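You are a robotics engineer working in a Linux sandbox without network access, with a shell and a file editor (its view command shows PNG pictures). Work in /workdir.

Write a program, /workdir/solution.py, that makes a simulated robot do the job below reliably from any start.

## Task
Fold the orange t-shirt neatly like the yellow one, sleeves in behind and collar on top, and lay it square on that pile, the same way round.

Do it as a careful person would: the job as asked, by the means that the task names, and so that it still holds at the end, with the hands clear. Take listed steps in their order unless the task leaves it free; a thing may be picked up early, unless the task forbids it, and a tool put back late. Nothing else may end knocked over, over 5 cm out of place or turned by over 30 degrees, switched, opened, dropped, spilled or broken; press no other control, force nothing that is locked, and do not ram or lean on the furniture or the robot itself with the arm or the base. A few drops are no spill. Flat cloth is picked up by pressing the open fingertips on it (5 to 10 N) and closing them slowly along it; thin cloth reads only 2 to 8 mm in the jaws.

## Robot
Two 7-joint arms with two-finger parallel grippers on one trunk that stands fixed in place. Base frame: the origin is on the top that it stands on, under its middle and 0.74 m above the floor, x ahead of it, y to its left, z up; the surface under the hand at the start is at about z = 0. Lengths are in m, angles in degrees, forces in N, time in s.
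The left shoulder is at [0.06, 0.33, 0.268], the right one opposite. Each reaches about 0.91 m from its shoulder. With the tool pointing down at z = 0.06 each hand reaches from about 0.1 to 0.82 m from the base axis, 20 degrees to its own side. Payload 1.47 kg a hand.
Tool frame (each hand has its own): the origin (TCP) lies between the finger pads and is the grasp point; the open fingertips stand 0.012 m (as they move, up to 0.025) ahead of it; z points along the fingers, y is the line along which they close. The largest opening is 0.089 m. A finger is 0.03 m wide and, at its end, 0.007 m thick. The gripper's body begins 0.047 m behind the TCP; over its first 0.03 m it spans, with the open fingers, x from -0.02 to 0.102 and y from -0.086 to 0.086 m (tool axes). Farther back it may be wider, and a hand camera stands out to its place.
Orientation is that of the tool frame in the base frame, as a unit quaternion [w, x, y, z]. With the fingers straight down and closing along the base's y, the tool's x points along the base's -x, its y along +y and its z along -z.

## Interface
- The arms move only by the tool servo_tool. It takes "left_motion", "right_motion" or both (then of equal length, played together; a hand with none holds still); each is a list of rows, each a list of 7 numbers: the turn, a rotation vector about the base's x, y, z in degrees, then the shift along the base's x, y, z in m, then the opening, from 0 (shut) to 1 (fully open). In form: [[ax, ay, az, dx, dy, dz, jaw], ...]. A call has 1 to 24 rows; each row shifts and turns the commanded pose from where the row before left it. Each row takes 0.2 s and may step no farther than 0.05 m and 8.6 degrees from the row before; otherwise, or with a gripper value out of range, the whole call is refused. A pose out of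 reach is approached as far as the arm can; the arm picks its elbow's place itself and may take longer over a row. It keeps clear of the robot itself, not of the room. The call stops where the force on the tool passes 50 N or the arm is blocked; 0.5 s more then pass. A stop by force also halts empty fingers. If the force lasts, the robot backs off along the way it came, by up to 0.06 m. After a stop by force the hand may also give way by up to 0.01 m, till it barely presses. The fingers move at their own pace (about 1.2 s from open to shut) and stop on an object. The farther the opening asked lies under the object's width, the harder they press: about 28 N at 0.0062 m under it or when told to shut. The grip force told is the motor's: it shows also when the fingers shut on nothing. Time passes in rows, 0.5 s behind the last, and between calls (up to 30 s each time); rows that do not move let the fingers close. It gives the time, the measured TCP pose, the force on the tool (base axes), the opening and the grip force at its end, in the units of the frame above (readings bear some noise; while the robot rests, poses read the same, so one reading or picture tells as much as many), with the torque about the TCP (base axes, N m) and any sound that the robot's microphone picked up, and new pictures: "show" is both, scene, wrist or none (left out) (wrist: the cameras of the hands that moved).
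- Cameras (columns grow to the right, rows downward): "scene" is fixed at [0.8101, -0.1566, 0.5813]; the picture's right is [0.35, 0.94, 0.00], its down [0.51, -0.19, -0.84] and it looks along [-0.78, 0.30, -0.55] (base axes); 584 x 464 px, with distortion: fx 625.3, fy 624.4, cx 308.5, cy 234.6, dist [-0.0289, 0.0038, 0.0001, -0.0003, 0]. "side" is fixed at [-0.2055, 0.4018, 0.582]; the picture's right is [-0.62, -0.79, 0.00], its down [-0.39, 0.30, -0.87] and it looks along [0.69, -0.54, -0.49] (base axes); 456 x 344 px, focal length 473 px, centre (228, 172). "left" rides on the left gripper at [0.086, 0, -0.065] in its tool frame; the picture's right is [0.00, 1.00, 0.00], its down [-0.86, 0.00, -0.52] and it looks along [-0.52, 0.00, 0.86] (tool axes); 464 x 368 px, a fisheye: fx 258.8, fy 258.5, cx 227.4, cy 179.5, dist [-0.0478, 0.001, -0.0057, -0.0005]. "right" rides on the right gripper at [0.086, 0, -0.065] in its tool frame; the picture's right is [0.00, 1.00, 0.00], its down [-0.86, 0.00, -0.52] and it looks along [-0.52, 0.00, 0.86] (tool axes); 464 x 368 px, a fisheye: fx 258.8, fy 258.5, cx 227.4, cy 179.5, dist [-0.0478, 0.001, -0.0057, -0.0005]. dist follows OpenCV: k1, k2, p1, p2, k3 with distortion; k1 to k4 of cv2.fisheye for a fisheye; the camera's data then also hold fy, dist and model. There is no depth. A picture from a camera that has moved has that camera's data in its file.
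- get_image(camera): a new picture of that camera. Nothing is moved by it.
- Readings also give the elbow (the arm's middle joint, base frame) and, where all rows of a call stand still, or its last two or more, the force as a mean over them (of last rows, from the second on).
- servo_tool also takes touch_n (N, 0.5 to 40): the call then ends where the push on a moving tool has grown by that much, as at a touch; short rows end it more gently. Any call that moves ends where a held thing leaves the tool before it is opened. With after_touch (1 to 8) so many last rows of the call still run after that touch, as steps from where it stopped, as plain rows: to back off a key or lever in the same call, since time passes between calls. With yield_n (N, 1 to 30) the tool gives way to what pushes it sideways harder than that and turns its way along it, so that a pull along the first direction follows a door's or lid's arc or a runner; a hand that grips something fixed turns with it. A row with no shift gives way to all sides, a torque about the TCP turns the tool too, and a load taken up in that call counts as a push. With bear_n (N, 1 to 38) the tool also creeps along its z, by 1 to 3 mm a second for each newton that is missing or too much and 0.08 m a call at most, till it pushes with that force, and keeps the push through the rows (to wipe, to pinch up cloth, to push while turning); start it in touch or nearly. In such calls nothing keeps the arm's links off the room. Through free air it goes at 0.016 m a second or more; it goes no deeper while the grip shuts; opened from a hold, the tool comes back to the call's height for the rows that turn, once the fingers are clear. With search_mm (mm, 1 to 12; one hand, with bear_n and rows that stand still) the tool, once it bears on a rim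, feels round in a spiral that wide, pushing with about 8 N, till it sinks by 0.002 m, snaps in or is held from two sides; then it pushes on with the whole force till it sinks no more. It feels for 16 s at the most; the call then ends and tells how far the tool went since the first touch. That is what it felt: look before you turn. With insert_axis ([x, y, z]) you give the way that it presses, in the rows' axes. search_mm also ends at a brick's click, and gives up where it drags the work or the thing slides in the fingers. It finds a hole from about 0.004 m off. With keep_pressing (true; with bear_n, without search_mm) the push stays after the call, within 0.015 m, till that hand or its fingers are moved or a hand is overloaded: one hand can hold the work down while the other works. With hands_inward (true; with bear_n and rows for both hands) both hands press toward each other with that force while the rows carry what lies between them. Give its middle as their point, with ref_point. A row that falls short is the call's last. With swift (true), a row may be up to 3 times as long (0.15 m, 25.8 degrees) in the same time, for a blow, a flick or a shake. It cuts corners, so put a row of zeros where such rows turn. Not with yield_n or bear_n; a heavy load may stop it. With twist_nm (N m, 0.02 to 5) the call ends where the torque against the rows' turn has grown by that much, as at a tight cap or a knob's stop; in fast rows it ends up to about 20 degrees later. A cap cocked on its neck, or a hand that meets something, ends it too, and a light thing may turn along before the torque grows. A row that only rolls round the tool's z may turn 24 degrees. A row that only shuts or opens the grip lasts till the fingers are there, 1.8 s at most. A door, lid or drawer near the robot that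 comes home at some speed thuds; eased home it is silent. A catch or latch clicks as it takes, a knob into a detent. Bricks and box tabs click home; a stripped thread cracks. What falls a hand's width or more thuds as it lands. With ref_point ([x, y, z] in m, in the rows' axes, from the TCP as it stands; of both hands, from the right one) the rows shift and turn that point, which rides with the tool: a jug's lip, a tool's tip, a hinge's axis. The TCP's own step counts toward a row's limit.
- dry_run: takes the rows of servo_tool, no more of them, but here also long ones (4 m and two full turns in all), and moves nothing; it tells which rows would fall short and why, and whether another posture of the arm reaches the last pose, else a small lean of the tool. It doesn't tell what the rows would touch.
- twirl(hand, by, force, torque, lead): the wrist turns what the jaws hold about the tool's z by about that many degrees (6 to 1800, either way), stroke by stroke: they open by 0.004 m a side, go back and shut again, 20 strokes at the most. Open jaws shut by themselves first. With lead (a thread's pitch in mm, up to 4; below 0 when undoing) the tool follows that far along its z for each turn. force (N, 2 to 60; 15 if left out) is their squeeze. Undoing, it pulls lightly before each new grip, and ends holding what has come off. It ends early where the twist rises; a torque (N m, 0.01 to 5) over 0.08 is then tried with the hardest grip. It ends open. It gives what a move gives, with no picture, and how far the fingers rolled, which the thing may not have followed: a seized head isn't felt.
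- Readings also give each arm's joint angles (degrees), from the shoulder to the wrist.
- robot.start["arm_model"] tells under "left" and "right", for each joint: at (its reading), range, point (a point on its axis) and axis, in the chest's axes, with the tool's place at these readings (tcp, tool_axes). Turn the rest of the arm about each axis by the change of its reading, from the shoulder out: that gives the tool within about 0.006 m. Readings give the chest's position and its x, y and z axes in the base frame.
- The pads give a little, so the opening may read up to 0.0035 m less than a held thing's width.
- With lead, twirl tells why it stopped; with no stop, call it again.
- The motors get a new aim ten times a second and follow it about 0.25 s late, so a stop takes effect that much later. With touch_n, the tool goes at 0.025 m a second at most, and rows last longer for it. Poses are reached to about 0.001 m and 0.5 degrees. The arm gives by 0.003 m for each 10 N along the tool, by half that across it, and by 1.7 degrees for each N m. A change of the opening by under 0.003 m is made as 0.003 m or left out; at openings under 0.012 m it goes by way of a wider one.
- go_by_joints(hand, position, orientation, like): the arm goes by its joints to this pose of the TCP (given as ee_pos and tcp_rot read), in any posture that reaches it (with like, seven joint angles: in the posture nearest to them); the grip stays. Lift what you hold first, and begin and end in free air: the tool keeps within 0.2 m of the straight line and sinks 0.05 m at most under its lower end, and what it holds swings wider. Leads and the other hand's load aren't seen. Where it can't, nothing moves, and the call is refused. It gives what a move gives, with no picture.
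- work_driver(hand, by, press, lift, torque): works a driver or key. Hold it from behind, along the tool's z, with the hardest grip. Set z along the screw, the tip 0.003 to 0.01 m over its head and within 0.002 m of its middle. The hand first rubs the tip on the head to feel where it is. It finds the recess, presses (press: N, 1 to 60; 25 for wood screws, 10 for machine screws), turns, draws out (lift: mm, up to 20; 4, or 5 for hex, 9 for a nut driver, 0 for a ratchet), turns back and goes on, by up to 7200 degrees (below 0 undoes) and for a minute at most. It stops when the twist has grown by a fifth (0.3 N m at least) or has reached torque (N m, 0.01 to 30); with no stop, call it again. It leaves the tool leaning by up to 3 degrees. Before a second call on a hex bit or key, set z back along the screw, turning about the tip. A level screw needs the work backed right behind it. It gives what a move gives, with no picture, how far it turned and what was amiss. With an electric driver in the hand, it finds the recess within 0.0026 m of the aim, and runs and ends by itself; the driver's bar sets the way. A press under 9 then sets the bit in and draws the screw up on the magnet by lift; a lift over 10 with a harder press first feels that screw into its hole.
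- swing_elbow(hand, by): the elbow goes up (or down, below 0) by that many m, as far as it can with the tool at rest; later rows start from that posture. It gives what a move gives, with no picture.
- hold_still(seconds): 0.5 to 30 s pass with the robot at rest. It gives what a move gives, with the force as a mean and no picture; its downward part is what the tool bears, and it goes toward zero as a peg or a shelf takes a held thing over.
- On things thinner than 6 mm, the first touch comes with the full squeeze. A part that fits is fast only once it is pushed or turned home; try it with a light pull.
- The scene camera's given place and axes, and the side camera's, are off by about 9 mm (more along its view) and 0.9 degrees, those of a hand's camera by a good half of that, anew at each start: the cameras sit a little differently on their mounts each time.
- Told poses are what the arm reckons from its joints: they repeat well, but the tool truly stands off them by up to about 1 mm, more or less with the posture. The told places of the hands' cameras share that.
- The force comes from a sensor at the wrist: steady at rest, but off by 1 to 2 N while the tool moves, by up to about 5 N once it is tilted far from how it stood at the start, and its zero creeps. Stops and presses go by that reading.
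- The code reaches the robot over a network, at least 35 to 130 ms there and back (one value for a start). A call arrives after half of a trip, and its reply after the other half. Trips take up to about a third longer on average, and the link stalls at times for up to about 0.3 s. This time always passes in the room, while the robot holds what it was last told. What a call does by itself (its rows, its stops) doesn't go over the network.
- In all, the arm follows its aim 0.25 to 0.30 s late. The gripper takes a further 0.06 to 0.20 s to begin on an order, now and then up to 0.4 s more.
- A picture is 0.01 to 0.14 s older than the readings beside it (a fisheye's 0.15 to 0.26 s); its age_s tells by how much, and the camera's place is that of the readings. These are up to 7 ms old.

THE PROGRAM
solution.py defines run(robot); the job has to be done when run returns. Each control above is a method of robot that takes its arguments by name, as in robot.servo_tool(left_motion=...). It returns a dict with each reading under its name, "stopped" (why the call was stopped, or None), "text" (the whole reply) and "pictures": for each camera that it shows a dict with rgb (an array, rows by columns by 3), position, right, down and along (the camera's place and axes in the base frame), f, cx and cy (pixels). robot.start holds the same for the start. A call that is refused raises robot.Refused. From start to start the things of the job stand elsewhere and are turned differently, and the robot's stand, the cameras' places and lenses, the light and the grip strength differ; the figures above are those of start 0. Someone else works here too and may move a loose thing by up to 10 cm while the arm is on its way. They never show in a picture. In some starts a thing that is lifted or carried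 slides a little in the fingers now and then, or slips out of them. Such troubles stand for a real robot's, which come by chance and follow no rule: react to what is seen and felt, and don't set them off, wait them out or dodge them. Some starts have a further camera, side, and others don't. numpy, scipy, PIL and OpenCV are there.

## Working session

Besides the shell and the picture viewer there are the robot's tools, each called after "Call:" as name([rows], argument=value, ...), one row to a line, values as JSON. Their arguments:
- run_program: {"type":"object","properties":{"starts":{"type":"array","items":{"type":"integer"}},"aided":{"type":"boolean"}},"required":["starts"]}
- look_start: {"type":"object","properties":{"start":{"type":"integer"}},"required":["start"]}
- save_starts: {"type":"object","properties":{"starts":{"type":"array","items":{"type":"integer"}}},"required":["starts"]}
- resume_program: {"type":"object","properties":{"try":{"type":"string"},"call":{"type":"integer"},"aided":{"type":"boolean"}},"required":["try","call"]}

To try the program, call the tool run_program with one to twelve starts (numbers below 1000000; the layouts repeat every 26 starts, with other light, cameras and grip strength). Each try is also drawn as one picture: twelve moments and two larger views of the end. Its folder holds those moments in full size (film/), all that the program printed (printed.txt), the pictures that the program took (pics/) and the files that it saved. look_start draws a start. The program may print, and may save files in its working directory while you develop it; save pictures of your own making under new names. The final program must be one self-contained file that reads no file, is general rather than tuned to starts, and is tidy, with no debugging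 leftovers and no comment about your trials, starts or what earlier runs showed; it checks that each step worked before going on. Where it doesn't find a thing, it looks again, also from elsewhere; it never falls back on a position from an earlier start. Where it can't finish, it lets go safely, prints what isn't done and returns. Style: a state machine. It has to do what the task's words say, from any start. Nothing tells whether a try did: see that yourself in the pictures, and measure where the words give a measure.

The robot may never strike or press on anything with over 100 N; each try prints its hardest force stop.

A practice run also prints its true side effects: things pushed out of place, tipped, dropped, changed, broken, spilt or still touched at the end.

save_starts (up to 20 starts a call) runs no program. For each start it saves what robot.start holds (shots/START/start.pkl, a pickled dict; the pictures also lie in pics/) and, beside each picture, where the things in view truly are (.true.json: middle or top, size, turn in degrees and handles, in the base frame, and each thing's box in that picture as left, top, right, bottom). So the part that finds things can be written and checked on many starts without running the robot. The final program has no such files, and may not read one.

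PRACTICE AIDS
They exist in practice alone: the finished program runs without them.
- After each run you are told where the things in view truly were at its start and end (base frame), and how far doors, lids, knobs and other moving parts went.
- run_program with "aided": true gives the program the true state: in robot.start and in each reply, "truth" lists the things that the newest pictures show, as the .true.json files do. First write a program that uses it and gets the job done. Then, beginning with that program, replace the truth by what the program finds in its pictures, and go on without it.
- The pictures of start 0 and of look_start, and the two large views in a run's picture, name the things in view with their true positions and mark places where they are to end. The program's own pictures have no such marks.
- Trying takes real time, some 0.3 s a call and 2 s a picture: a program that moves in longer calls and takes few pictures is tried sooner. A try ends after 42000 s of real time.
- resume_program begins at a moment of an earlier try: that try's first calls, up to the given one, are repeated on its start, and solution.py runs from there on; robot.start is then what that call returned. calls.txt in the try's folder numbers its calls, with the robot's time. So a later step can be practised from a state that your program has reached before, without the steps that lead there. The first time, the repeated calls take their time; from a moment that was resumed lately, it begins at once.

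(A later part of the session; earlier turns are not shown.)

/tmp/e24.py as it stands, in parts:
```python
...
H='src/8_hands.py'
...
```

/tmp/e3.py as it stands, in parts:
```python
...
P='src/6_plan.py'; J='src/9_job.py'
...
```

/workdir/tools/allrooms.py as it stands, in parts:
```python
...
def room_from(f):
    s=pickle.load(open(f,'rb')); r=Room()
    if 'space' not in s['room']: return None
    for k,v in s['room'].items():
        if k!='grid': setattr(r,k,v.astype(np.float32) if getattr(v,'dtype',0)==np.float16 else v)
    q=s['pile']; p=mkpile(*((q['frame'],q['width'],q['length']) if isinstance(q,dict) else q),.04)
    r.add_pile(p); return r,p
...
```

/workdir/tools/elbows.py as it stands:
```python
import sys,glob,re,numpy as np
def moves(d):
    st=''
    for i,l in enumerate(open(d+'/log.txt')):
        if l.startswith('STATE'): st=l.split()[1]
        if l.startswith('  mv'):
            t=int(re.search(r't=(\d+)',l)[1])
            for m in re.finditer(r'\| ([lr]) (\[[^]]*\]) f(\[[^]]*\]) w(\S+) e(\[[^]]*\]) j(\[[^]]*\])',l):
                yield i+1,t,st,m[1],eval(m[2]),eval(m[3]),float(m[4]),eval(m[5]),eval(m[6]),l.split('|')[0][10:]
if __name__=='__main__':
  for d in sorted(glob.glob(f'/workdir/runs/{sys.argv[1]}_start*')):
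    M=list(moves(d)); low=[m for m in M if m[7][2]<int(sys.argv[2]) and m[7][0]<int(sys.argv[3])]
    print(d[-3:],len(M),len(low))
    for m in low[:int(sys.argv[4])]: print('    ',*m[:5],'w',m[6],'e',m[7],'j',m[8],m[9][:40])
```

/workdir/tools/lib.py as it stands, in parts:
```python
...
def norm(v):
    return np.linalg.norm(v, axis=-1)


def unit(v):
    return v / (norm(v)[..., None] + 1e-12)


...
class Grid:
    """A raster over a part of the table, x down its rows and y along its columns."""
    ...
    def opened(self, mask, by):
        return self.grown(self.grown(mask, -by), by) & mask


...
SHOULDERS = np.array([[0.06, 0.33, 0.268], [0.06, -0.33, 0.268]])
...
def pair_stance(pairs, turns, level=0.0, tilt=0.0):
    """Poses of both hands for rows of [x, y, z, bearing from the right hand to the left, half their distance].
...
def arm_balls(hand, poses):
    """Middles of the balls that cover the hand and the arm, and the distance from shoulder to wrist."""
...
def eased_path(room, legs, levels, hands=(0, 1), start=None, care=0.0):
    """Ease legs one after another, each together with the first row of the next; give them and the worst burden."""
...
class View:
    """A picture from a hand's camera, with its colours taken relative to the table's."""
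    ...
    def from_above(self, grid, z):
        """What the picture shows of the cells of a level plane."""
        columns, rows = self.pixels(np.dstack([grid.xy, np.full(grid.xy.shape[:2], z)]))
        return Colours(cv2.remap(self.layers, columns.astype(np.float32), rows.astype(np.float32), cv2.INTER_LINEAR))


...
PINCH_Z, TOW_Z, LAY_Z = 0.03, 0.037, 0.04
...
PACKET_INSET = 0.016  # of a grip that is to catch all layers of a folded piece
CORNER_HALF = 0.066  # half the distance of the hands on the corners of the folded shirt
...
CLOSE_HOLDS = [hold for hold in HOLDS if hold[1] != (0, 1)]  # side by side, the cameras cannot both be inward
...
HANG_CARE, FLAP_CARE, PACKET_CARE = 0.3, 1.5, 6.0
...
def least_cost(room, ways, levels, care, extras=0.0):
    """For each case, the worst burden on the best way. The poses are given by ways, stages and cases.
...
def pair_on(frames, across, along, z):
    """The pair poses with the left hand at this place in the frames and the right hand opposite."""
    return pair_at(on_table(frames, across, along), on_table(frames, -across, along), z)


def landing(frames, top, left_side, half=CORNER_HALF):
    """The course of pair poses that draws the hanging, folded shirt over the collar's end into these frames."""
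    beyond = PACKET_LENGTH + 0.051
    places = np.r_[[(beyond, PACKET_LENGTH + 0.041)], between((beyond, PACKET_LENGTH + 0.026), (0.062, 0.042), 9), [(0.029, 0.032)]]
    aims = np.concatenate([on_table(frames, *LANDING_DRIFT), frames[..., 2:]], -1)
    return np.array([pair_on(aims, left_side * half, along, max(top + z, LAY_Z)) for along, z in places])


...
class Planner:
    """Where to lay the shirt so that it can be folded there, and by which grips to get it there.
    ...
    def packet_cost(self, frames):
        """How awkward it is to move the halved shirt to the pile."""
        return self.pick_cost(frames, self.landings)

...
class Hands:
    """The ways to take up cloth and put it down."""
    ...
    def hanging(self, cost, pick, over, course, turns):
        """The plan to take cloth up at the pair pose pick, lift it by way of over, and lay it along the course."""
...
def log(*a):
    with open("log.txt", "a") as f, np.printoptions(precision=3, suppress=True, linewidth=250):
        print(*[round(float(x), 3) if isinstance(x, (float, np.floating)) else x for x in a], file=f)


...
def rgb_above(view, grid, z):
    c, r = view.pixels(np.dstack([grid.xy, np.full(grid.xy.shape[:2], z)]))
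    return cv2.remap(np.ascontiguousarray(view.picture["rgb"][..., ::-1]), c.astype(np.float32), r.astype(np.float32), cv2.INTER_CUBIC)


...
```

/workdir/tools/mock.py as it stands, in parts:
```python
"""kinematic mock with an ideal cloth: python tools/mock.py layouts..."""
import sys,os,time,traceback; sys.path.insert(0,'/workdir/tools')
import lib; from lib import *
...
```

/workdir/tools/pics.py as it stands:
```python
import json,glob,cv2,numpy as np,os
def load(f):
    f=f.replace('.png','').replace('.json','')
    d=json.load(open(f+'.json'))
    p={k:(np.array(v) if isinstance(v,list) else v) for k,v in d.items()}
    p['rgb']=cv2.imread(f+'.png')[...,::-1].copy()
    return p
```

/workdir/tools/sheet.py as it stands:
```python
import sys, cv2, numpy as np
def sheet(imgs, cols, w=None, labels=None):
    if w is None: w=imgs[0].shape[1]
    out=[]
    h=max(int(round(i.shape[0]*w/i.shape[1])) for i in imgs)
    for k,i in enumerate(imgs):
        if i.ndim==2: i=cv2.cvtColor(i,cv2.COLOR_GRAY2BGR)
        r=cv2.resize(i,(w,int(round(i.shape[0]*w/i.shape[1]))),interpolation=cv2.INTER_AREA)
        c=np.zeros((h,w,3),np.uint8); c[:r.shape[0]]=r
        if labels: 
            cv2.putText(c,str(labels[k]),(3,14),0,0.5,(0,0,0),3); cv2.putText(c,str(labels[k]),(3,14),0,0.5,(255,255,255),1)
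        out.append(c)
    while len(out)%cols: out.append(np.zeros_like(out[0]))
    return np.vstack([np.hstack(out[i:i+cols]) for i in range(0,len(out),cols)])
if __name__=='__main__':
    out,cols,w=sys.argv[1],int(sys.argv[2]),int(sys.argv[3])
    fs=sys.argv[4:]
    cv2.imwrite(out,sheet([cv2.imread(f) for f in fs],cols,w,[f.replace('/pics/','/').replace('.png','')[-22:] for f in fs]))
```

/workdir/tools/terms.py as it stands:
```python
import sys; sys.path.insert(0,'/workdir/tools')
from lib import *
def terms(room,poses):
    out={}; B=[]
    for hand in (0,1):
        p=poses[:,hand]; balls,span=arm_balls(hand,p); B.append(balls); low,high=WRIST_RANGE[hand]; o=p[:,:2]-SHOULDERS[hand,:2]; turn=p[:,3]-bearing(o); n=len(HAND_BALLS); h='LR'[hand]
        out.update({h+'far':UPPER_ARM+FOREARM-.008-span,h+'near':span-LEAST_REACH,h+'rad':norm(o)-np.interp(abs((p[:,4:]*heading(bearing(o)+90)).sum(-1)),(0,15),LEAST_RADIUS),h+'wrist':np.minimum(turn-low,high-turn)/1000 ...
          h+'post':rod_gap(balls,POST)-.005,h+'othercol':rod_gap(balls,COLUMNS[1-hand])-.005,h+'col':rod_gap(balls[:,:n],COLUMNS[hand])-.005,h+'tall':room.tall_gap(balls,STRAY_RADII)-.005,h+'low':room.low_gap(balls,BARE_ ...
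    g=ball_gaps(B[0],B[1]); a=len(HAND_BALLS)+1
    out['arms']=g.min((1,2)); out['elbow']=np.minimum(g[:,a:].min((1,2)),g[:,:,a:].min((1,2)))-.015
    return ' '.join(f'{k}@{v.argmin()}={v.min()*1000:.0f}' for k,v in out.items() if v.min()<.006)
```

View /workdir/view/a.png

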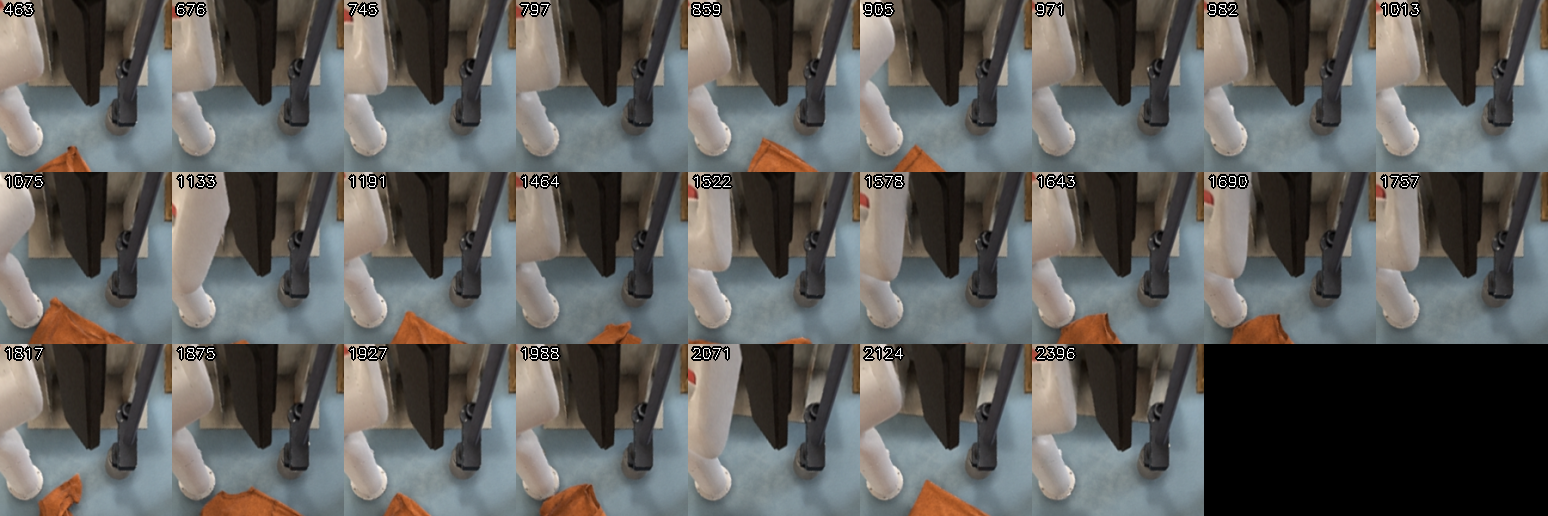

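```bash
cd /workdir && sed -n '41,53p;1186,1204p' runs/032_start252/log.txt | grep -v "^dry" | cut -c1-330
```

```text
  mv t=109  joints | l [306, 502, 400, 289, 0, 0] f[0, 0, 0] w88.4 e[-3, 27, 54] j[-35, -32, 0, 118, 0, 95, 74]
  mv t=112  joints | r [306, -502, 400, 261, 0, 0] f[0, 0, 0] w88.4 e[-3, -26, 54] j[-36, -32, 1, 118, 0, 94, -117]
hang tips pick [ 0.078 -0.109  0.268 -0.247] start [ 0.294 -0.067  0.4   15.     0.125] end [ 0.388 -0.415  0.04  15.     0.125] (0, 1)
  mv t=118  swift | l [78, -108, 82, 166, -21, 5] f[0, -1, 1] w35.1 e[16, 23, 53] j[27, 22, 54, 127, 3, 48, 64] | r [268, -247, 82, 318, -24, 21] f[0, 0, 0] w35.1 e[4, -31, 56] j[-11, -14, 13, 159, 28, 63, -156]
  mv t=120  touch_n | l [79, -109, 33, 169, -19, 4] f[0, 0, 1] w35.1 e[18, 21, 51] j[33, 27, 47, 129, -2, 39, 69] | r [269, -247, 33, 319, -19, 16] f[0, 0, 0] w35.1 e[7, -31, 57] j[-8, -9, 17, 164, 30, 45, -156]
  mv t=127  bear_n | l [78, -110, 31, 169, -19, 4] f[1, 0, 8] w3.5 e[18, 20, 51] j[34, 28, 47, 129, -3, 39, 70] | r [268, -246, 30, 319, -18, 16] f[-1, 0, 6] w5.5 e[7, -32, 56] j[-8, -9, 17, 164, 30, 44, -156]
  mv t=132  | l [398, -28, 439, 21, -9, -9] f[-1, 0, 0] w3.2 e[14, 28, 55] j[26, 8, 16, 73, 10, 100, -115] | r [180, -113, 438, 200, 4, 2] f[0, 0, 0] w5.5 e[-12, -13, 39] j[-44, -74, 26, 112, 40, 131, -27]
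  mv t=133  | l [407, -33, 439, 15, -9, -8] f[-1, 0, 0] w3.2 e[15, 27, 55] j[26, 11, 17, 70, 9, 101, -120] | r [180, -98, 439, 195, 6, 4] f[0, 0, 0] w5.5 e[-12, -12, 39] j[-44, -75, 26, 112, 43, 131, -20]
  mv t=138 stopped in row 17 (right hand): the force on the tool changed by as much as was asked; the commanded pose now lies on the row's line, as far along as the tool got touch_n | l [442, -23, 438, 15, -9, -8] f[-3, -1, 0] w3.2 e[17, 26, 54] j[25, 16, 16, 62, 8, 103, -123] SHORT 22 | r [145, -109, 439, 195, 6, 4] f[2, 1, 0] 
  mv t=138  | l [439, -23, 439, 15, -9, -8] f[-2, 0, -1] w3.2 e[17, 26, 54] j[25, 16, 16, 63, 8, 103, -123] | r [148, -109, 439, 195, 6, 4] f[1, 0, 0] w5.5 e[-14, -14, 38] j[-40, -78, 22, 113, 41, 133, -19]
taut 0.148
  mv t=140 stopped in row 3 (right hand): the arm was blocked (upper arm on something outside); the commanded pose is now the measured one | l [439, -32, 393, 15, -8, -9] f[-1, -1, -4] w3.2 e[15, 27, 54] j[24, 12, 16, 77, 9, 92, -124] SHORT 493 | r [154, -113, 401, 195, 5, 3] f[1, 0, 0] w5.5 e[-15, -13, 35] j[-40, -82, 25, 121, 
SETBACK stopped in row 3 (right hand): the arm was blocked (upper arm on something outside); the commanded pose is now the measured one 
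fit [  0.192  -0.091 299.053] [1.04  0.954] 0.545 0.872 [31.64  0.  ] print False [1.  0.8 0.5 0.4 0.9 0.1 0.2 0.7] foldcost 20.941
STATE spread 2001.0
choose [[99, 2], [100, 2]]
  mv t=2005  swift | l [306, 501, 399, 215, 0, 0] f[1, 2, 0] w88.4 e[-6, 32, 54] j[-10, -34, -16, 118, -9, 95, 11] | r [306, -502, 399, 145, 0, 0] f[0, 0, 0] w88.7 e[-6, -32, 54] j[-10, -34, -16, 118, -9, 95, 11]
  mv t=2008  joints | l [306, 502, 400, 316, 0, 0] f[1, 2, 0] w88.4 e[-3, 26, 54] j[-36, -32, 1, 118, 0, 94, 101]
  mv t=2012  joints | r [306, -501, 400, 299, 0, 0] f[-1, 0, 0] w88.7 e[-3, -26, 54] j[-36, -32, 1, 118, 1, 94, -154]
hang tips pick [ 0.083 -0.165  0.507 -0.263] start [ 0.294 -0.067  0.4   15.     0.125] end [ 0.388 -0.415  0.04  15.     0.125] (0, 1)
  mv t=2018  swift | l [82, -166, 82, 194, -32, -8] f[0, 2, 1] w35.7 e[19, 22, 51] j[28, 29, 51, 124, 18, 39, 75] | r [306, -503, 400, 145, 0, 0] f[0, 0, 0] w35.7 e[5, -19, 53] j[-76, -37, 25, 117, 15, 98, -18]
  mv t=2023  swift | l [82, -166, 82, 194, -32, -8] f[1, 2, 1] w35.7 e[19, 22, 51] j[28, 29, 51, 124, 18, 39, 75] | r [507, -264, 81, 342, -3, 1] f[-1, 0, 0] w35.7 e[18, -36, 54] j[-33, 16, 41, 128, -13, 44, -145]
  mv t=2026  touch_n | l [82, -166, 32, 190, -29, -6] f[1, 2, 1] w35.7 e[20, 19, 49] j[35, 34, 44, 123, 11, 34, 75] | r [507, -264, 31, 343, -1, 1] f[-1, 0, 0] w35.7 e[20, -38, 52] j[-29, 22, 36, 131, -21, 34, -140]
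  mv t=2034  bear_n | l [81, -167, 30, 190, -29, -6] f[1, 0, 7] w3.5 e[20, 19, 49] j[35, 34, 44, 123, 11, 33, 75] | r [508, -264, 26, 343, -1, 0] f[-1, -1, 7] w3.2 e[21, -37, 52] j[-28, 23, 35, 131, -22, 34, -139]
  mv t=2039  | l [432, 67, 436, 52, 0, -2] f[1, 2, -1] w3.2 e[10, 30, 56] j[23, -2, 11, 84, 2, 96, -93] | r [155, -269, 438, 230, -11, -6] f[-1, 0, 0] w3.2 e[-6, -10, 42] j[-57, -70, 22, 116, 11, 134, -92]
  mv t=2042  | l [502, -6, 437, 14, 11, -8] f[0, 2, -1] w3.2 e[14, 28, 55] j[24, 8, 15, 77, -2, 82, -128] | r [81, -123, 439, 196, 16, 5] f[0, 0, -1] w3.2 e[-12, -10, 31] j[-51, -92, 6, 114, 39, 145, -33]
taut 0.217
  mv t=2048  | l [548, -355, 36, 14, 27, -37] f[0, 3, -1] w3.2 e[24, 10, 31] j[52, 73, 4, 55, -14, 7, -102] | r [223, -463, 41, 194, -8, 5] f[-1, 0, 0] w3.2 e[2, -29, 56] j[-44, -21, 6, 172, 2, 38, -54]
  mv t=2050  | l [548, -354, 36, 14, 27, -37] f[0, 3, 0] w31.3 e[24, 10, 31] j[52, 72, 4, 55, -14, 7, -102] | r [223, -462, 41, 194, -8, 5] f[-1, 0, 0] w31.3 e[2, -29, 56] j[-44, -21, 6, 172, 2, 38, -54]
  mv t=2051  | l [556, -384, 106, 14, 37, -51] f[0, 3, 0] w31.3 e[23, 9, 30] j[56, 74, -5, 53, -13, -10, -94] | r [231, -492, 111, 194, -9, 5] f[-1, 0, 0] w31.3 e[-1, -26, 55] j[-45, -29, 4, 163, 0, 56, -56]
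STATE inspect 2051.2
  mv t=2058  swift | l [666, 115, 360, 94, 22, -31] f[0, 3, 0] w31.3 e[17, 33, 55] j[-10, 12, 26, 95, 25, 47, -85] | r [231, -492, 111, 194, -9, 5] f[-1, 0, 0] w31.3 e[-1, -26, 55] j[-45, -29, 4, 163, 0, 56, -56]
```

```bash
cd /workdir && cat > /tmp/bh.py <<'E'
import sys,glob; sys.path.insert(0,'/workdir/tools')
from lib import *
from pics import load
from sheet import sheet
ims=[];L=[]; g=Grid((-.5,-.8),(.3,.8),.005); seen=set()
for d in sorted(glob.glob('/workdir/runs/03[12]_start*'),key=lambda d:int(d[-3:])%26):
    k=int(d[-3:])%26
    if k in seen: continue
    seen.add(k)
    F=sorted([f for f in glob.glob(d+'/pics/*.json') if '/000_' not in f],key=lambda f:int(f.split('/')[-1].split('_')[0]))
    V=[View(load(f)) for f in F[:14]]
    free4=g.opened(np.any([v.from_above(g,0.).table for v in V[:4]],0),.008); free=g.opened(np.any([v.from_above(g,0.).table for v in V],0),.008)
    im=np.median([rgb_above(v,g,0.) for v in V[4:10]],0).astype(np.uint8)
    im[free]=(160,255,160); im[free4]=230
    for s in SHOULDERS: cv2.circle(im,tuple(int(x) for x in ((s[:2]-g.low)/g.cell)[::-1]),int(.38/g.cell),(0,0,255))
    cv2.putText(im,str(k),(3,150),0,.6,(0,0,0),2); ims.append(im[:,4:-4])
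while len(ims)%5: ims.append(ims[0]*0)
cv2.imwrite('/workdir/view/a.png',np.vstack([np.hstack(ims[i:i+5]) for i in range(0,len(ims),5)]))
E
python /tmp/bh.py; cat > /tmp/el.py <<'E'
import sys,glob; sys.path.insert(0,'/workdir/tools')
from lib import *
from elbows import moves
R=[]
for d in glob.glob('/workdir/runs/03[12]_start*')+glob.glob('/workdir/runs/029_start*'):
    for m in moves(d): R.append(['lr'.index(m[3]),*m[4],*m[7]])
R=np.array(R,float); R[:,1:4]/=1000; R[:,7:]/=100
F=[]
for h in (0,1):
    r=R[R[:,0]==h]; b,span=arm_balls(h,r[:,1:7]); w=b[:,10]-SHOULDERS[h]
    rad=(w[:,:2]*unit(r[:,1:3]-SHOULDERS[h,:2])).sum(1)
    F.append(np.c_[rad,b[:,10,2],b[:,-2,2],r[:,9],r[:,7],norm(w[:,:2])])
F=np.concatenate(F); np.save('/tmp/el.npy',F); print(len(F))
print('rows wrist z, cols wrist radial; min real elbow z (behind) / count')
cols=np.arange(-.1,.3,.03)
print('    ',*['%7.2f'%c for c in cols])
for z in np.arange(.25,.8,.05):
    o=[]
    for c in cols:
        m=(F[:,1]>z)&(F[:,1]<=z+.05)&(F[:,0]>c)&(F[:,0]<=c+.03)&(F[:,4]<0.03)
        o.append('%3.0f/%-3d'%(100*F[m,3].min(),min(m.sum(),999)) if m.any() else ' '*7)
    print('%.2f'%z,*o)
E
python /tmp/el.py
```

```text
23342
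rows wrist z, cols wrist radial; min real elbow z (behind) / count
       -0.10   -0.07   -0.04   -0.01    0.02    0.05    0.08    0.11    0.14    0.17    0.20    0.23    0.26    0.29
0.25                                                  54/5    52/14   52/328  25/507  50/70   38/48   29/19   48/23 
0.30                                                  50/2    47/14   25/262  44/237  35/136  45/57   43/33   55/4  
0.35                                                  44/4    38/18   38/113  47/174  39/70   53/35   50/14   44/9  
0.40                                                  42/2    47/2    38/12   48/49   47/17   53/4    54/5          
0.45                                  33/1    40/1    43/2            41/13   44/14   50/12   53/4    55/8    56/1  
0.50                                          40/3    41/3    46/2    40/9    35/17   48/8    53/8    51/8    54/6  
0.55                                                  42/4    46/7    39/10   44/17   42/9    48/9    46/31   52/11 
0.60                                  39/1    41/4    42/6    43/7    35/34   44/54   38/999  45/75   51/48   47/35 
0.65                          42/23   42/3    34/19   31/43   35/64   39/82   39/76   47/66   45/51   46/38   55/22 
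0.70                          42/61   40/18   40/22   39/62   42/15   42/999  46/999  46/178  42/219  46/168  51/88 
0.75                                          49/5    40/12   40/26   42/22   43/4                            55/1  
```

View /workdir/view/a.png

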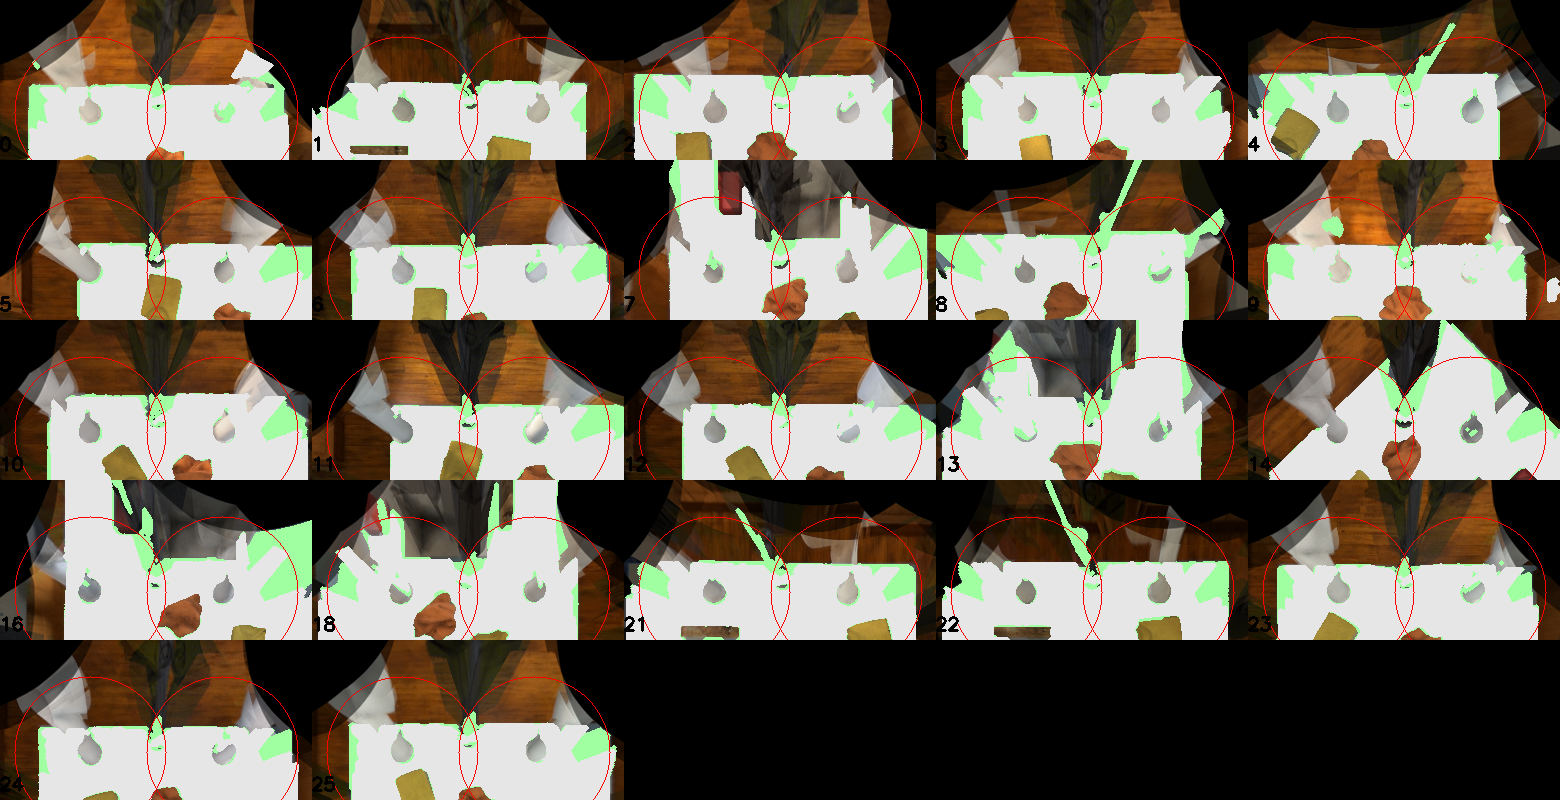

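```bash
cd /workdir && grep -l swing_elbow old/*.py | head; f=runs/032_start255/log.txt; a=$(grep -n "STATE stack" $f | head -1 | cut -d: -f1); b=$(grep -n "does not show whole" $f | head -1 | cut -d: -f1); sed -n "${a},${b}p" $f | grep -v -E "^  (mv|pic)" | cut -c1-170 | awk '/^dry/{n++; if(n%9!=1) next} {print}' | head -50; echo ======; f=runs/032_start256/log.txt; a=$(grep -n "hang packet" $f | head -1 | cut -d: -f1); sed -n "$((a-22)),$((a))p" $f | grep -v -E "^  (mv|pic)" | cut -c1-200;  sed -n "$((a+1)),$((a+13))p" $f | cut -c1-400
```

```text
STATE stack 418.9
pile [0.286 0.437] -75.95 0.181 0.214 z 0.04 ends [  0 101] fill 0.989 [0.009 0.005 0.002 0.002]
packet [ 0.391  0.208 12.697] 0.169 0.2 0.979 [0.008 0.003 0.002 0.002]
tows 96.137 [29. 30. 31. 32. 32. 34.]
STATE tow 444.4
choose [[29, 0]]
tow 1 [ 0.406  0.212  0.037 12.697] [ 0.309  0.04   0.037 67.697]
STATE stack 469.0
pile [0.286 0.437] -75.083 0.181 0.213 z 0.04 ends [  0 118] fill 0.99 [0.011 0.003 0.003 0.003]
packet [ 0.295  0.027 61.697] 0.173 0.211 0.983 [0.009 0.004 0.005 0.003]
choose [[3, 123], [4, 123], [7, 124]]
SETBACK the arms cannot make this move 
STATE stack 487.4
pile [0.287 0.437] -75.285 0.181 0.214 z 0.04 ends [  0 116] fill 0.989 [0.01  0.003 0.003 0.003]
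packet [ 0.296  0.026 62.197] 0.173 0.211 0.983 [0.01  0.004 0.004 0.004]
tows 100.0 [35. 43. 49. 55. 76. 76.]
STATE tow 499.1
choose [[35, 1]]
tow 1 [ 0.303  0.04   0.037 62.197] [ 0.145 -0.07   0.037 62.197]
STATE stack 526.0
pile [0.287 0.437] -75.94 0.181 0.214 z 0.04 ends [  0 108] fill 0.99 [0.009 0.005 0.003 0.002]
packet [ 0.129 -0.085 56.697] 0.173 0.215 0.981 [0.007 0.006 0.004 0.008]
SETBACK the arms cannot bring the folded shirt to the pile 
STATE stack 541.6
pile [0.286 0.437] -75.429 0.181 0.213 z 0.04 ends [  0 113] fill 0.991 [0.009 0.003 0.003 0.003]
packet [ 0.129 -0.085 56.697] 0.173 0.215 0.98 [0.007 0.005 0.004 0.008]
tows 100.0 [30. 33. 34. 39. 43. 55.]
STATE tow 551.4
choose [[30, 1]]
tow 1 [ 0.138 -0.072  0.037 56.697] [ 0.145 -0.14   0.037 74.869]
STATE stack 573.1
pile [0.287 0.437] -75.073 0.181 0.214 z 0.04 ends [  0 109] fill 0.985 [0.01  0.003 0.002 0.003]
part
part
part
part
part
part
part
part
part
part
part
part
part
part
part
part
part
part
======
STATE stack 2478.9
pile [0.247 0.343] -93.38 0.177 0.208 z 0.04 ends [83  0] fill 0.99 [0.008 0.003 0.003 0.003]
packet [  0.536   0.264 117.563] 0.186 0.192 1.0 [0.01  0.012 0.003 0.005]
choose [[4, 4], [4, 6], [8, 109]]
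hang packet pick [0.596 0.314 0.46  0.243] start [ 0.242  0.182  0.296 -3.38   0.077] end [ 0.256  0.418  0.072 -3.38   0.077] (1, 1)
  mv t=2514  swift | l [307, 502, 401, 215, 0, 0] f[0, -1, 2] w48.4 e[-2, 25, 54] j[-44, -32, 6, 118, 3, 95, -4] | r [460, 244, 360, 214, 27, 19] f[-1, 0, 1] w48.8 e[19, -22, 51] j[30, 26, 38, 77, -38, 55, 42]
  mv t=2519  swift | l [597, 314, 87, 210, -9, -5] f[0, -2, 2] w48.4 e[25, 38, 49] j[-22, 31, 26, 101, -9, 60, 36] | r [460, 243, 89, 214, 28, 18] f[-1, 0, 1] w48.8 e[23, -17, 46] j[37, 42, 23, 94, -64, 26, 69]
  mv t=2522  touch_n | l [597, 314, 38, 208, -10, -5] f[-1, -1, 3] w48.4 e[27, 39, 47] j[-21, 37, 24, 101, -11, 56, 35] | r [460, 243, 39, 210, 28, 17] f[-1, 0, 1] w48.8 e[23, -15, 43] j[42, 47, 17, 92, -68, 25, 79]
  mv t=2526  bear_n | l [597, 313, 34, 207, -10, -5] f[0, -2, 7] w9.2 e[27, 39, 47] j[-21, 37, 24, 101, -11, 55, 35] | r [464, 247, 36, 210, 28, 17] f[-2, -1, 7] w8.4 e[24, -15, 43] j[42, 48, 17, 90, -68, 25, 79]
  mv t=2531  | l [316, 185, 293, 177, -21, -16] f[-4, -1, 0] w8.4 e[-2, 25, 55] j[-29, -29, 33, 128, 31, 100, -6] | r [166, 169, 287, 176, -4, 37] f[2, 0, 1] w7.6 e[18, -38, 54] j[-42, 29, 120, 136, -27, 25, 99]
  mv t=2537 stopped in row 18 (right hand): the arm was blocked (forearm on something outside); the commanded pose is now the measured one | l [332, 412, 79, 176, -3, -22] f[-3, 2, 8] w8.4 e[6, 33, 57] j[-28, -9, 0, 154, 23, 52, -49] SHORT 14 | r [190, 401, 86, 175, -21, 46] f[3, -1, 1] w7.6 e[27, -14, 36] j[35, 65, 53, 91, -21, 7, 76] SHORT 23
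SETBACK stopped in row 18 (right hand): the arm was blocked (forearm on something outside); the commanded pose is now the measured one 
  mv t=2540  | l [332, 412, 80, 176, -4, -22] f[0, -2, 2] w35.2 e[6, 33, 57] j[-28, -9, 0, 154, 23, 52, -49] | r [188, 401, 86, 175, -21, 46] f[0, 1, 2] w35.2 e[27, -14, 36] j[35, 65, 52, 92, -21, 7, 76]
  mv t=2541  | l [332, 411, 136, 176, -3, -22] f[0, -2, 2] w35.2 e[2, 31, 56] j[-29, -18, -1, 151, 20, 63, -44] | r [188, 401, 139, 175, -21, 46] f[-1, 0, 1] w35.6 e[26, -15, 39] j[33, 59, 55, 93, -18, 10, 78]
STATE stack 2541.2
  mv t=2546  swift | l [318, 183, 493, 151, 11, -6] f[-1, -2, 2] w88.8 e[-9, 27, 52] j[-14, -41, 20, 107, 19, 100, -21] | r [318, -184, 492, 209, 11, 6] f[-1, 0, 1] w88.4 e[13, -52, 49] j[-78, 50, 152, 105, -33, 110, 38]
  mv t=2548  swift | l [305, 503, 400, 215, 0, 0] f[0, -2, 2] w88.8 e[-2, 25, 54] j[-41, -32, 4, 118, 2, 94, -3] | r [306, -502, 400, 145, 0, 0] f[-1, 0, 1] w88.4 e[-2, -58, 41] j[-114, 69, 142, 112, -43, 124, 58]
  mv t=2552  joints | r [306, -502, 400, 145, 0, 0] f[0, 0, 1] w88.4 e[-3, -27, 54] j[-35, -32, 0, 118, 0, 94, 0]
```

```bash
cd /workdir && python - <<'E'
import cv2,glob,numpy as np
ims=[]
for s in (256,264):
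    im=cv2.imread(f'runs/032_start{s}/film.png'); ims.append(im[600:,60:1220])
cv2.imwrite('view/a.png',np.vstack(ims))
E
```

```text
(no output)
```

View /workdir/view/a.png

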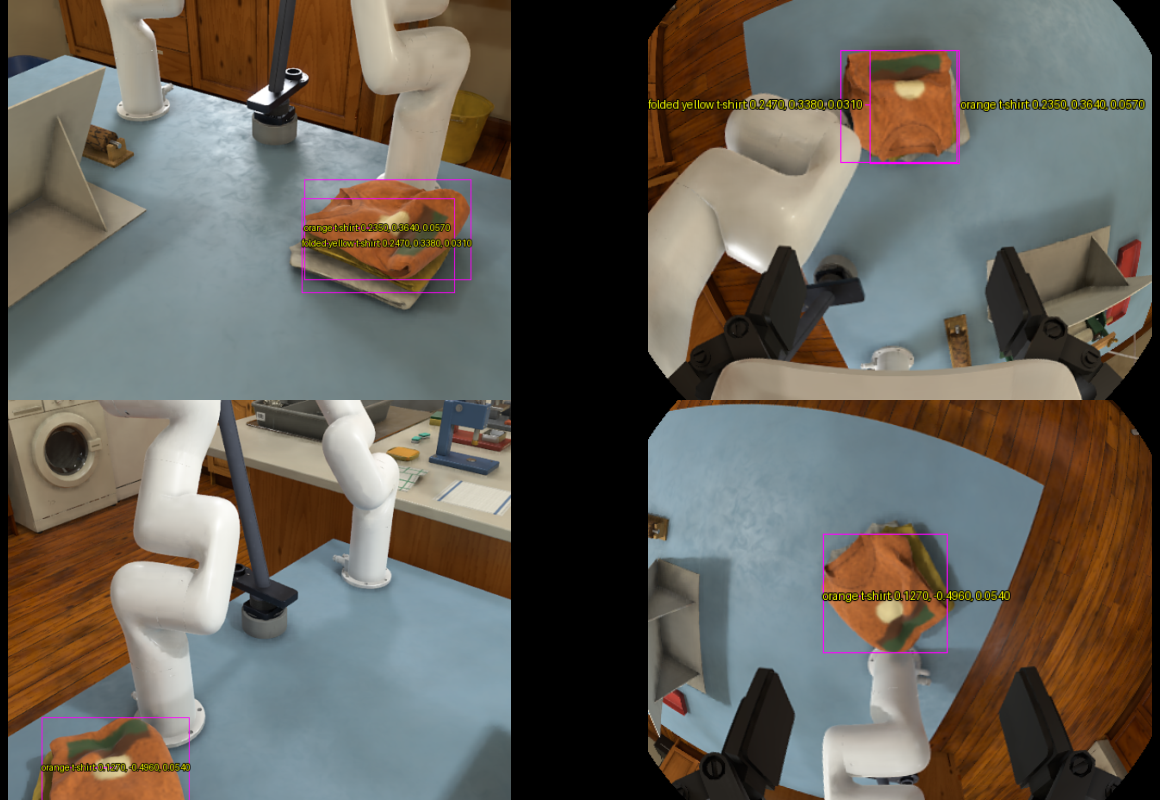

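```bash
cd /workdir && for d in runs/031_start* runs/032_start*; do python3 - $d <<'E'
import sys,re,numpy as np
last=None;ev=[]
for l in open(sys.argv[1]+'/log.txt'):
    w=l.split()
    if not w: continue
    if w[0]=='STATE': t=w[2]; ev.append(w[1])
    if w[0]=='hang': ev.append(' '.join(w[1:]))
    if w[0]=='pile':
        n=np.array([float(x) for x in re.findall(r'-?\d+\.\d*',l)[:3]])
        if last is not None and (np.linalg.norm(n[:2]-last[:2])>.005 or abs(n[2]-last[2])>4): print(sys.argv[1][-3:],t,(n-last).round(3),last,[e for e in ev if e not in('inspect','spread')])
        last=n;ev=[]
E
done | cut -c1-300; cat tools/allrooms.py | head -30; cat /tmp/d2.py
```

```text
235 773.7 [-0.006 -0.011  0.327] [  0.29    0.193 -99.507] ['edge pick [ 0.637 -0.031 0.473 0.075] start [ 0.736 0.139 0.46 45. 0.14 ] end [ 0.439 0.436 0.04 45. 0.14 ] (1, 1)', 'edge pick [0.665 0.11 0.467 0.164] start [ 0.736 0.139 0.46 45. 0.14 ] end [ 0.439 0.436 0.04 45. 0.14 ] (0, 1)', 'should
238 1389.8 [-0.014  0.011 -1.269] [  0.181  -0.53  -30.001] ['check', 'fetch']
238 1921.0 [-0.013  0.012 -1.217] [  0.168  -0.519 -31.259] ['check', 'tips pick [ 0.215 -0.443 0.155 -0.629] start [ 0.198 -0.002 0.4 135. 0.125] end [ 0.453 0.253 0.04 135. 0.125] (0, 1)']
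245 459.0 [ 1.000e-03 -7.000e-03  2.646e+00] [  0.231  -0.033 -15.689] ['hem pick [0.521 0.391 0.409 0.153] start [ 0.291 -0.269 0.46 -15. 0.14 ] end [ 0.4 0.136 0.04 -15. 0.14 ] (1, 1)', 'hem pick [0.275 0.19 0.515 0.12 ] start [ 0.153 0.314 0.46 60. 0.14 ] end [ 0.517 0.104 0.04 60. 0.14 ] (0, 1)'
248 827.9 [ 2.0000e-03  1.9000e-02 -1.4446e+01] [ 0.373 -0.205 45.249] ['tips pick [ 0.092 0.039 0.322 -0.005] start [ 0.248 -0.023 0.4 45. 0.125] end [ 0.503 -0.278 0.04 45. 0.125] (0, 1)', 'edge pick [ 0.318 0. 0.508 -0.054] start [ 0.519 0.109 0.46 105. 0.14 ] end [ 0.114 0. 0.04 105. 0.14 ] (0, 
252 343.6 [ 2.000e-03  1.200e-02 -4.529e+00] [ 3.73000e-01  1.19000e-01 -1.69103e+02] ['edge pick [ 0.357 -0.204 0.209 -0.46 ] start [ 0.522 -0.289 0.46 60. 0.14 ] end [ 0.158 -0.078 0.04 60. 0.14 ] (1, 1)', 'hem pick [ 0.474 -0.071 0.232 0.061] start [ 0.439 -0.447 0.46 30. 0.14 ] end [ 0.228 -0.08
255 1279.0 [-0.008  0.003  0.635] [  0.286   0.438 -75.821] ['edge pick [0.498 0.253 0.24 0.151] start [ 0.081 0.066 0.46 105. 0.14 ] end [ 0.486 0.175 0.04 105. 0.14 ] (0, 1)', 'hem pick [ 0.073 0.161 0.227 -0.075] start [ 0.597 0.288 0.46 120. 0.14 ] end [ 0.233 0.079 0.04 120. 0.14 ] (0, 1)', 'fo
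256 1754.5 [-0.028  0.005 -4.725] [  0.284   0.336 -83.244] ['edge pick [0.651 0.113 0.387 0.107] start [ 0.827 0.175 0.46 90. 0.14 ] end [ 0.407 0.175 0.04 90. 0.14 ] (1, 1)', 'hem pick [0.393 0.315 0.373 0.045] start [ 0.827 0.175 0.46 90. 0.14 ] end [ 0.407 0.175 0.04 90. 0.14 ] (1, 1)', 'hem pic
256 2218.4 [-9.000e-03  2.000e-03 -4.682e+00] [  0.255   0.341 -87.376] ['edge pick [0.608 0.508 0.406 0.33 ] start [ 0.491 0.494 0.46 15. 0.14 ] end [ 0.6 0.089 0.04 15. 0.14 ] (1, 1)', 'hem pick [0.337 0.287 0.441 0.039] start [ 0.491 0.494 0.46 15. 0.14 ] end [ 0.6 0.089 0.04 15. 0.14 ] (1, 1)']
264 549.1 [ -0.059   0.013 -12.453] [  0.179  -0.529 -30.248] ['check', 'fetch']
"""room + pile of every layout, from the first stash of a recent run"""
import sys,glob,pickle,os; sys.path.insert(0,'/workdir/tools')
import lib; from lib import *
from world import mkpile
def room_from(f):
    s=pickle.load(open(f,'rb')); r=Room()
    if 'space' not in s['room']: return None
    for k,v in s['room'].items():
        if k!='grid': setattr(r,k,v.astype(np.float32) if getattr(v,'dtype',0)==np.float16 else v)
    q=s['pile']; p=mkpile(*((q['frame'],q['width'],q['length']) if isinstance(q,dict) else q),.04)
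    r.add_pile(p); return r,p
def room_of(k):
    for d in sorted(glob.glob('/workdir/runs/0[2-9]?_start*'),reverse=True):
        fs=sorted(glob.glob(d+'/s*_look.pkl'))
        if int(d.split('start')[1])%26==k and fs:
            got=room_from(fs[0])
            if got: return got
if __name__=='__main__':
    print([k for k in range(26) if room_of(k)])
import sys; sys.path.insert(0,'/workdir/tools')
from decide import *
from terms import terms
d=f'/workdir/runs/{sys.argv[1]}_start{sys.argv[2]}'; P=None
for n in sys.argv[3:]:
    j=job_at(d,int(n),P); P=j.planner; r=j.eyes.room
    for pl in itertools.islice(j.hang_plans(),0,8,2):
        t=time.time(); path,w=eased_path(r,pl[1],pl[2],care=HANG_CARE)
        print(n,pl[-2],round(pl[0]),pl[1][0][-1,:,:2].ravel(),pl[4],round(w),'leg',len(path)-1,terms(r,path[-1]),'%.1fs'%(time.time()-t))
```

```bash
cd /workdir && cat > /tmp/b255.py <<'E'
import sys; sys.path.insert(0,'/workdir/tools')
from decide import *
from terms import terms
r,p=room_from(sorted(glob.glob('/workdir/runs/032_start255/s*_look.pkl'))[0]); P=Planner(r,p); H=Hands(None,NS(room=r))
print('pile',p.frame); print('direct',P.direct.round()); print('landings',P.landings.round()); print(CLOSE_HOLDS)
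for fr in ([0.391,0.208,12.7],[0.295,0.027,61.7],[0.129,-0.085,56.7]):
    fr=np.array(fr); print('packet',fr,P.packet_cost(fr[None]))
    picks=np.array([least_cost(r,[[pair_stance(pair_on(fr[None], side * CORNER_HALF, PACKET_INSET, LAY_Z), turns, 1.0)]],(1.,),PACKET_CARE)[0] for side,turns in CLOSE_HOLDS]); print(' picks',picks.round())
    for name,costs,frame,top in [('direct',P.direct,p.frame,p.top)]+[('berth',c,f,0.) for c,f in sorted(P.berths,key=lambda b:(b[0]+picks).min())[:3]]:
        for k in np.argsort(costs+picks)[:2]:
            if (costs+picks)[k]>150: continue
            side,turns=CLOSE_HOLDS[k]; half=.07
            course = landing(frame, top, -side, half)
            pick, over = (pair_on(fr, side * half, *place) for place in ((PACKET_INSET, PINCH_Z + 0.006), (0.09, course[0, 2])))
            pl=H.hanging(0,pick,over,course,turns); path,w=eased_path(r,pl[1],pl[2],care=PACKET_CARE)
            print('  ',name,frame,CLOSE_HOLDS[k],round(costs[k]),round(picks[k]),'bear',round(pick[3]),round(course[0,3]),'->',round(w),'leg',len(path)-1,terms(r,path[-1]))
E
python /tmp/b255.py
```

```text
pile [  0.26   0.54 -75.63]
direct [900. 900. 900. 900. 900. 900. 900. 900. 900.   7.   7. 900.  13. 900. 900. 900.]
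landings [ 95. 105. 509.  61.  98.  56.  59. 893.  52.   0.   0.  65.   6. 893. 893. 893.]
[(1, (1, 0)), (1, (1, 1)), (1, (1, 2)), (1, (0, 0)), (1, (0, 2)), (1, (-1, 0)), (1, (-1, 1)), (1, (-1, 2)), (-1, (1, 0)), (-1, (1, 1)), (-1, (1, 2)), (-1, (0, 0)), (-1, (0, 2)), (-1, (-1, 0)), (-1, (-1, 1)), (-1, (-1, 2))]
packet [ 0.39  0.21 12.7 ] [96.14]
 picks [  1.   2. 900.   4. 900. 900. 900. 900. 900. 900. 900. 900. 900. 900. 900. 900.]
   berth [  0.33   0.21 224.37] (1, (0, 0)) 33 4 bear 103 134 -> 2 leg 2 arms@6=1
   berth [  0.4    0.21 209.37] (1, (1, 0)) 67 1 bear 103 119 -> 8 leg 2 Lwrist@1=0
   berth [  0.61   0.21 119.37] (1, (1, 1)) 77 2 bear 103 29 -> 3 leg 2 
packet [ 0.29  0.03 61.7 ] [18.12]
 picks [900. 900. 900.  12. 900.   6.   6. 900. 900.  18.  18. 900.  18. 900. 900. 900.]
   direct [  0.26   0.54 -75.63] (-1, (1, 2)) 7 18 bear -28 14 -> 122 leg 0 Ltall@0=-5
   direct [  0.26   0.54 -75.63] (-1, (1, 1)) 7 18 bear -28 14 -> 122 leg 0 Ltall@0=-5
   berth [  0.33   0.21 239.37] (1, (-1, 0)) 28 6 bear 152 149 -> 3 leg 2 Rtall@3=2 arms@5=2
   berth [  0.3    0.18 -15.63] (-1, (1, 1)) 17 18 bear -28 74 -> 122 leg 0 Ltall@0=-5
   berth [  0.4    0.21 239.37] (1, (-1, 1)) 31 6 bear 152 149 -> 103 leg 1 Rtall@12=-5
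packet [ 0.13 -0.09 56.7 ] [15.35]
 picks [900. 900. 900. 123. 900. 900. 900. 900. 900.  15.  18. 900. 160. 900. 900. 900.]
   direct [  0.26   0.54 -75.63] (-1, (1, 1)) 7 15 bear -33 14 -> 117 leg 0 Ltall@0=3 Rpost@2=-2
   direct [  0.26   0.54 -75.63] (-1, (1, 2)) 7 18 bear -33 14 -> 120 leg 0 Ltall@2=3 Rpost@2=-2
   berth [  0.3    0.18 -15.63] (-1, (1, 1)) 17 15 bear -33 74 -> 117 leg 0 Ltall@0=3 Rpost@2=-2
   berth [  0.3    0.25 -45.63] (-1, (1, 1)) 20 15 bear -33 44 -> 117 leg 0 Ltall@0=3 Rpost@2=-2
   berth [  0.3    0.25 -45.63] (-1, (1, 2)) 26 18 bear -33 44 -> 120 leg 0 Ltall@2=3 Rpost@2=-2
   berth [  0.3    0.25 -60.63] (-1, (1, 1)) 23 15 bear -33 29 -> 117 leg 0 Ltall@0=3 Rpost@2=-2
   berth [  0.3    0.25 -60.63] (-1, (1, 2)) 29 18 bear -33 29 -> 120 leg 0 Ltall@2=3 Rpost@2=-2
```

```bash
cd /workdir && ls -d runs/01[0-5]* runs/028* runs/030*; ls old/*.py | tr '\n' ' '; cat old/x27.py | head -50; grep -n -E "^(STATE|tow|hang|packet)" runs/032_start264/log.txt | sed -n 12,24p | cut -c1-160; awk '$2>318 && $2<425' runs/032_start264/calls.txt | cut -c1-40 | tr '\n' ';'
```

```text
runs/010_start4
runs/011_start4
runs/012_start4
runs/013_start4
runs/014_start4
runs/015_start0
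runs/028_start192
runs/030_start210
old/base.py old/e2.py old/exp.py old/explib.py old/view.py old/x25.py old/x27.py old/x29.py old/x30.py old/x31.py 

def run(robot):
    FLIP, VARIANT = True, "middle"
    j = Job(robot); j.eyes.trims = np.array([[-0.107, -0.202], [0.11, 0.184]]); j.pile_top = 0.039
    j.eyes.survey(); pile = j.pile = j.eyes.pile(0.039); j.eyes.room.add_pile(pile); H = j.hands
    def look(name, xy, d, z):
        shape = j.eyes.shirt(xy, z); box = Box(shape, d, 25)
        log(name, np.array(in_frame(pile.frame, box.frame[:2])), wrap(box.frame[2] - pile.frame[2]), box.width, box.length, box.fill, box.proud, "t", j.arms.reading["time_s"])
        stash(name, shape, frame=box.frame, pile=dict(frame=pile.frame, width=pile.width, length=pile.length)); keep(name, shape_image(shape, box=box))
        return box
    stage = np.r_[on_table(pile.frame, 0.03, pile.length + 0.06), pile.frame[2] + 45]
    if FLIP:
        box = look("packet", on_table([0.322, 0.145, 149.9], 0, 0.1), 149.9, 0.012)
        import copy
        fake = copy.copy(pile); fake.frame, fake.top = stage, 0.0
        half, plans = max(box.width / 2 - 0.016, 0.062), []
        for side, turns in CLOSE_HOLDS:
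            pick = pair_on(box.frame, side * half, 0.016, PINCH_Z + 0.006)
            course = fake.landing(-side, half); course[-1, 2] += 0.008
            plans.append(H.hanging(0, pick, pair_on(box.frame, side * half, 0.09, course[0, 2]), course, turns))
        H.carry(plans)
    box = look("packet", on_table(stage, 0, 0.11), stage[2], 0.012)
    a = np.r_[on_table(box.frame, 0, 0.016), PINCH_Z + 0.002, box.frame[2]]
    b = np.r_[on_table(pile.frame, 0, 0.026), 0, wrap(pile.frame[2], box.frame[2])]
    rows = between(a, b, 21); rows[:, 3] = b[3] + (a[3] - b[3]) * np.exp(-np.linspace(0, 2.5, 21))
    LIFT = 0.055
    rows[:, 2] = np.interp(np.arange(21), (0, 1, 3, 7, 11, 20), (0.037, 0.06, pile.top + LIFT, pile.top + LIFT, pile.top + 0.036, pile.top + 0.036))
    course = np.r_[between(raised(a, 0.05), a, 3), rows]
    hand, (down, along), rows = H.alone([(0, course)], np.r_[1, 1, 1, np.linspace(1, 0, 21)])
    H.pinch((hand,), down, 0.55)
    for k in (0, 1):
        j.arms.follow([along[4 * k:4 * k + 4]], hands=(hand,), stride=0.012); robot.get_image(camera="scene")
    H.put_down((hand,), along[8:], -heading(rows[-1, 3]), stride=0.012)
    look("result", pile.middle, pile.frame[2], 0.05)
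135:STATE halve 292.2
151:STATE stack 338.9
159:packet [  0.378   0.101 315.977] 0.186 0.208 0.996 [0.007 0.003 0.002 0.005]
164:hang packet pick [0.443 0.145 0.336 0.034] start [ 0.228 -0.015  0.256 29.882  0.077] end [ 0.346 -0.22   0.04  29.882  0.077] (1, 1)
172:STATE haul 380.4
180:packet [  0.363  -0.251 123.882] 0.184 0.217 0.998 [0.013 0.004 0.003 0.002]
183:tow 1 [  0.355  -0.238   0.037 123.882] [  0.106  -0.486   0.084 -30.118]
193:STATE check 426.9
198:STATE inspect 430.4
205:STATE spread 436.6
218:STATE inspect 466.9
227:STATE spread 478.9
241:STATE inspect 511.8
172 320.3 s servo_tool;173 331.1 s servo_tool;174 335.5 s servo_tool;175 337.1 s servo_tool;176 338.9 s servo_tool;177 339.0 s dry_run;178 343.7 s servo_tool;179 343.8 s get_image;180 343.8 s get_image;181 343.9 s dry_run;182 345.9 s servo_tool;183 346.0 s get_image;184 346.1 s get_image;185 346.5 s dry_run;186 348.1 s servo_tool;187 348.1 s get_image;188 348.3 s dry_run;189 350.4 s servo_tool;190 350.5 s get_image;191 350.9 s dry_run;192 352.9 s servo_tool;193 354.7 s go_by_joints;194 354.8 s dry_run;195 354.9 s dry_run;196 359.7 s servo_tool;197 362.3 s servo_tool;198 365.9 s servo_tool;199 370.5 s servo_tool;200 372.1 s hold_still;201 376.1 s servo_tool;202 378.9 s servo_tool;203 380.4 s servo_tool;204 380.4 s dry_run;205 384.8 s servo_tool;206 384.9 s get_image;207 384.9 s get_image;208 385.0 s dry_run;209 386.8 s servo_tool;210 386.9 s get_image;211 387.0 s get_image;212 387.4 s dry_run;213 388.8 s servo_tool;214 388.9 s get_image;215 389.1 s dry_run;216 392.7 s servo_tool;217 392.7 s get_image;218 393.1 s dry_run;219 393.2 s dry_run;220 397.4 s servo_tool;221 400.1 s servo_tool;222 402.7 s servo_tool;223 408.1 s servo_tool;224 413.5 s servo_tool;225 418.9 s servo_tool;226 424.1 s servo_tool;
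```

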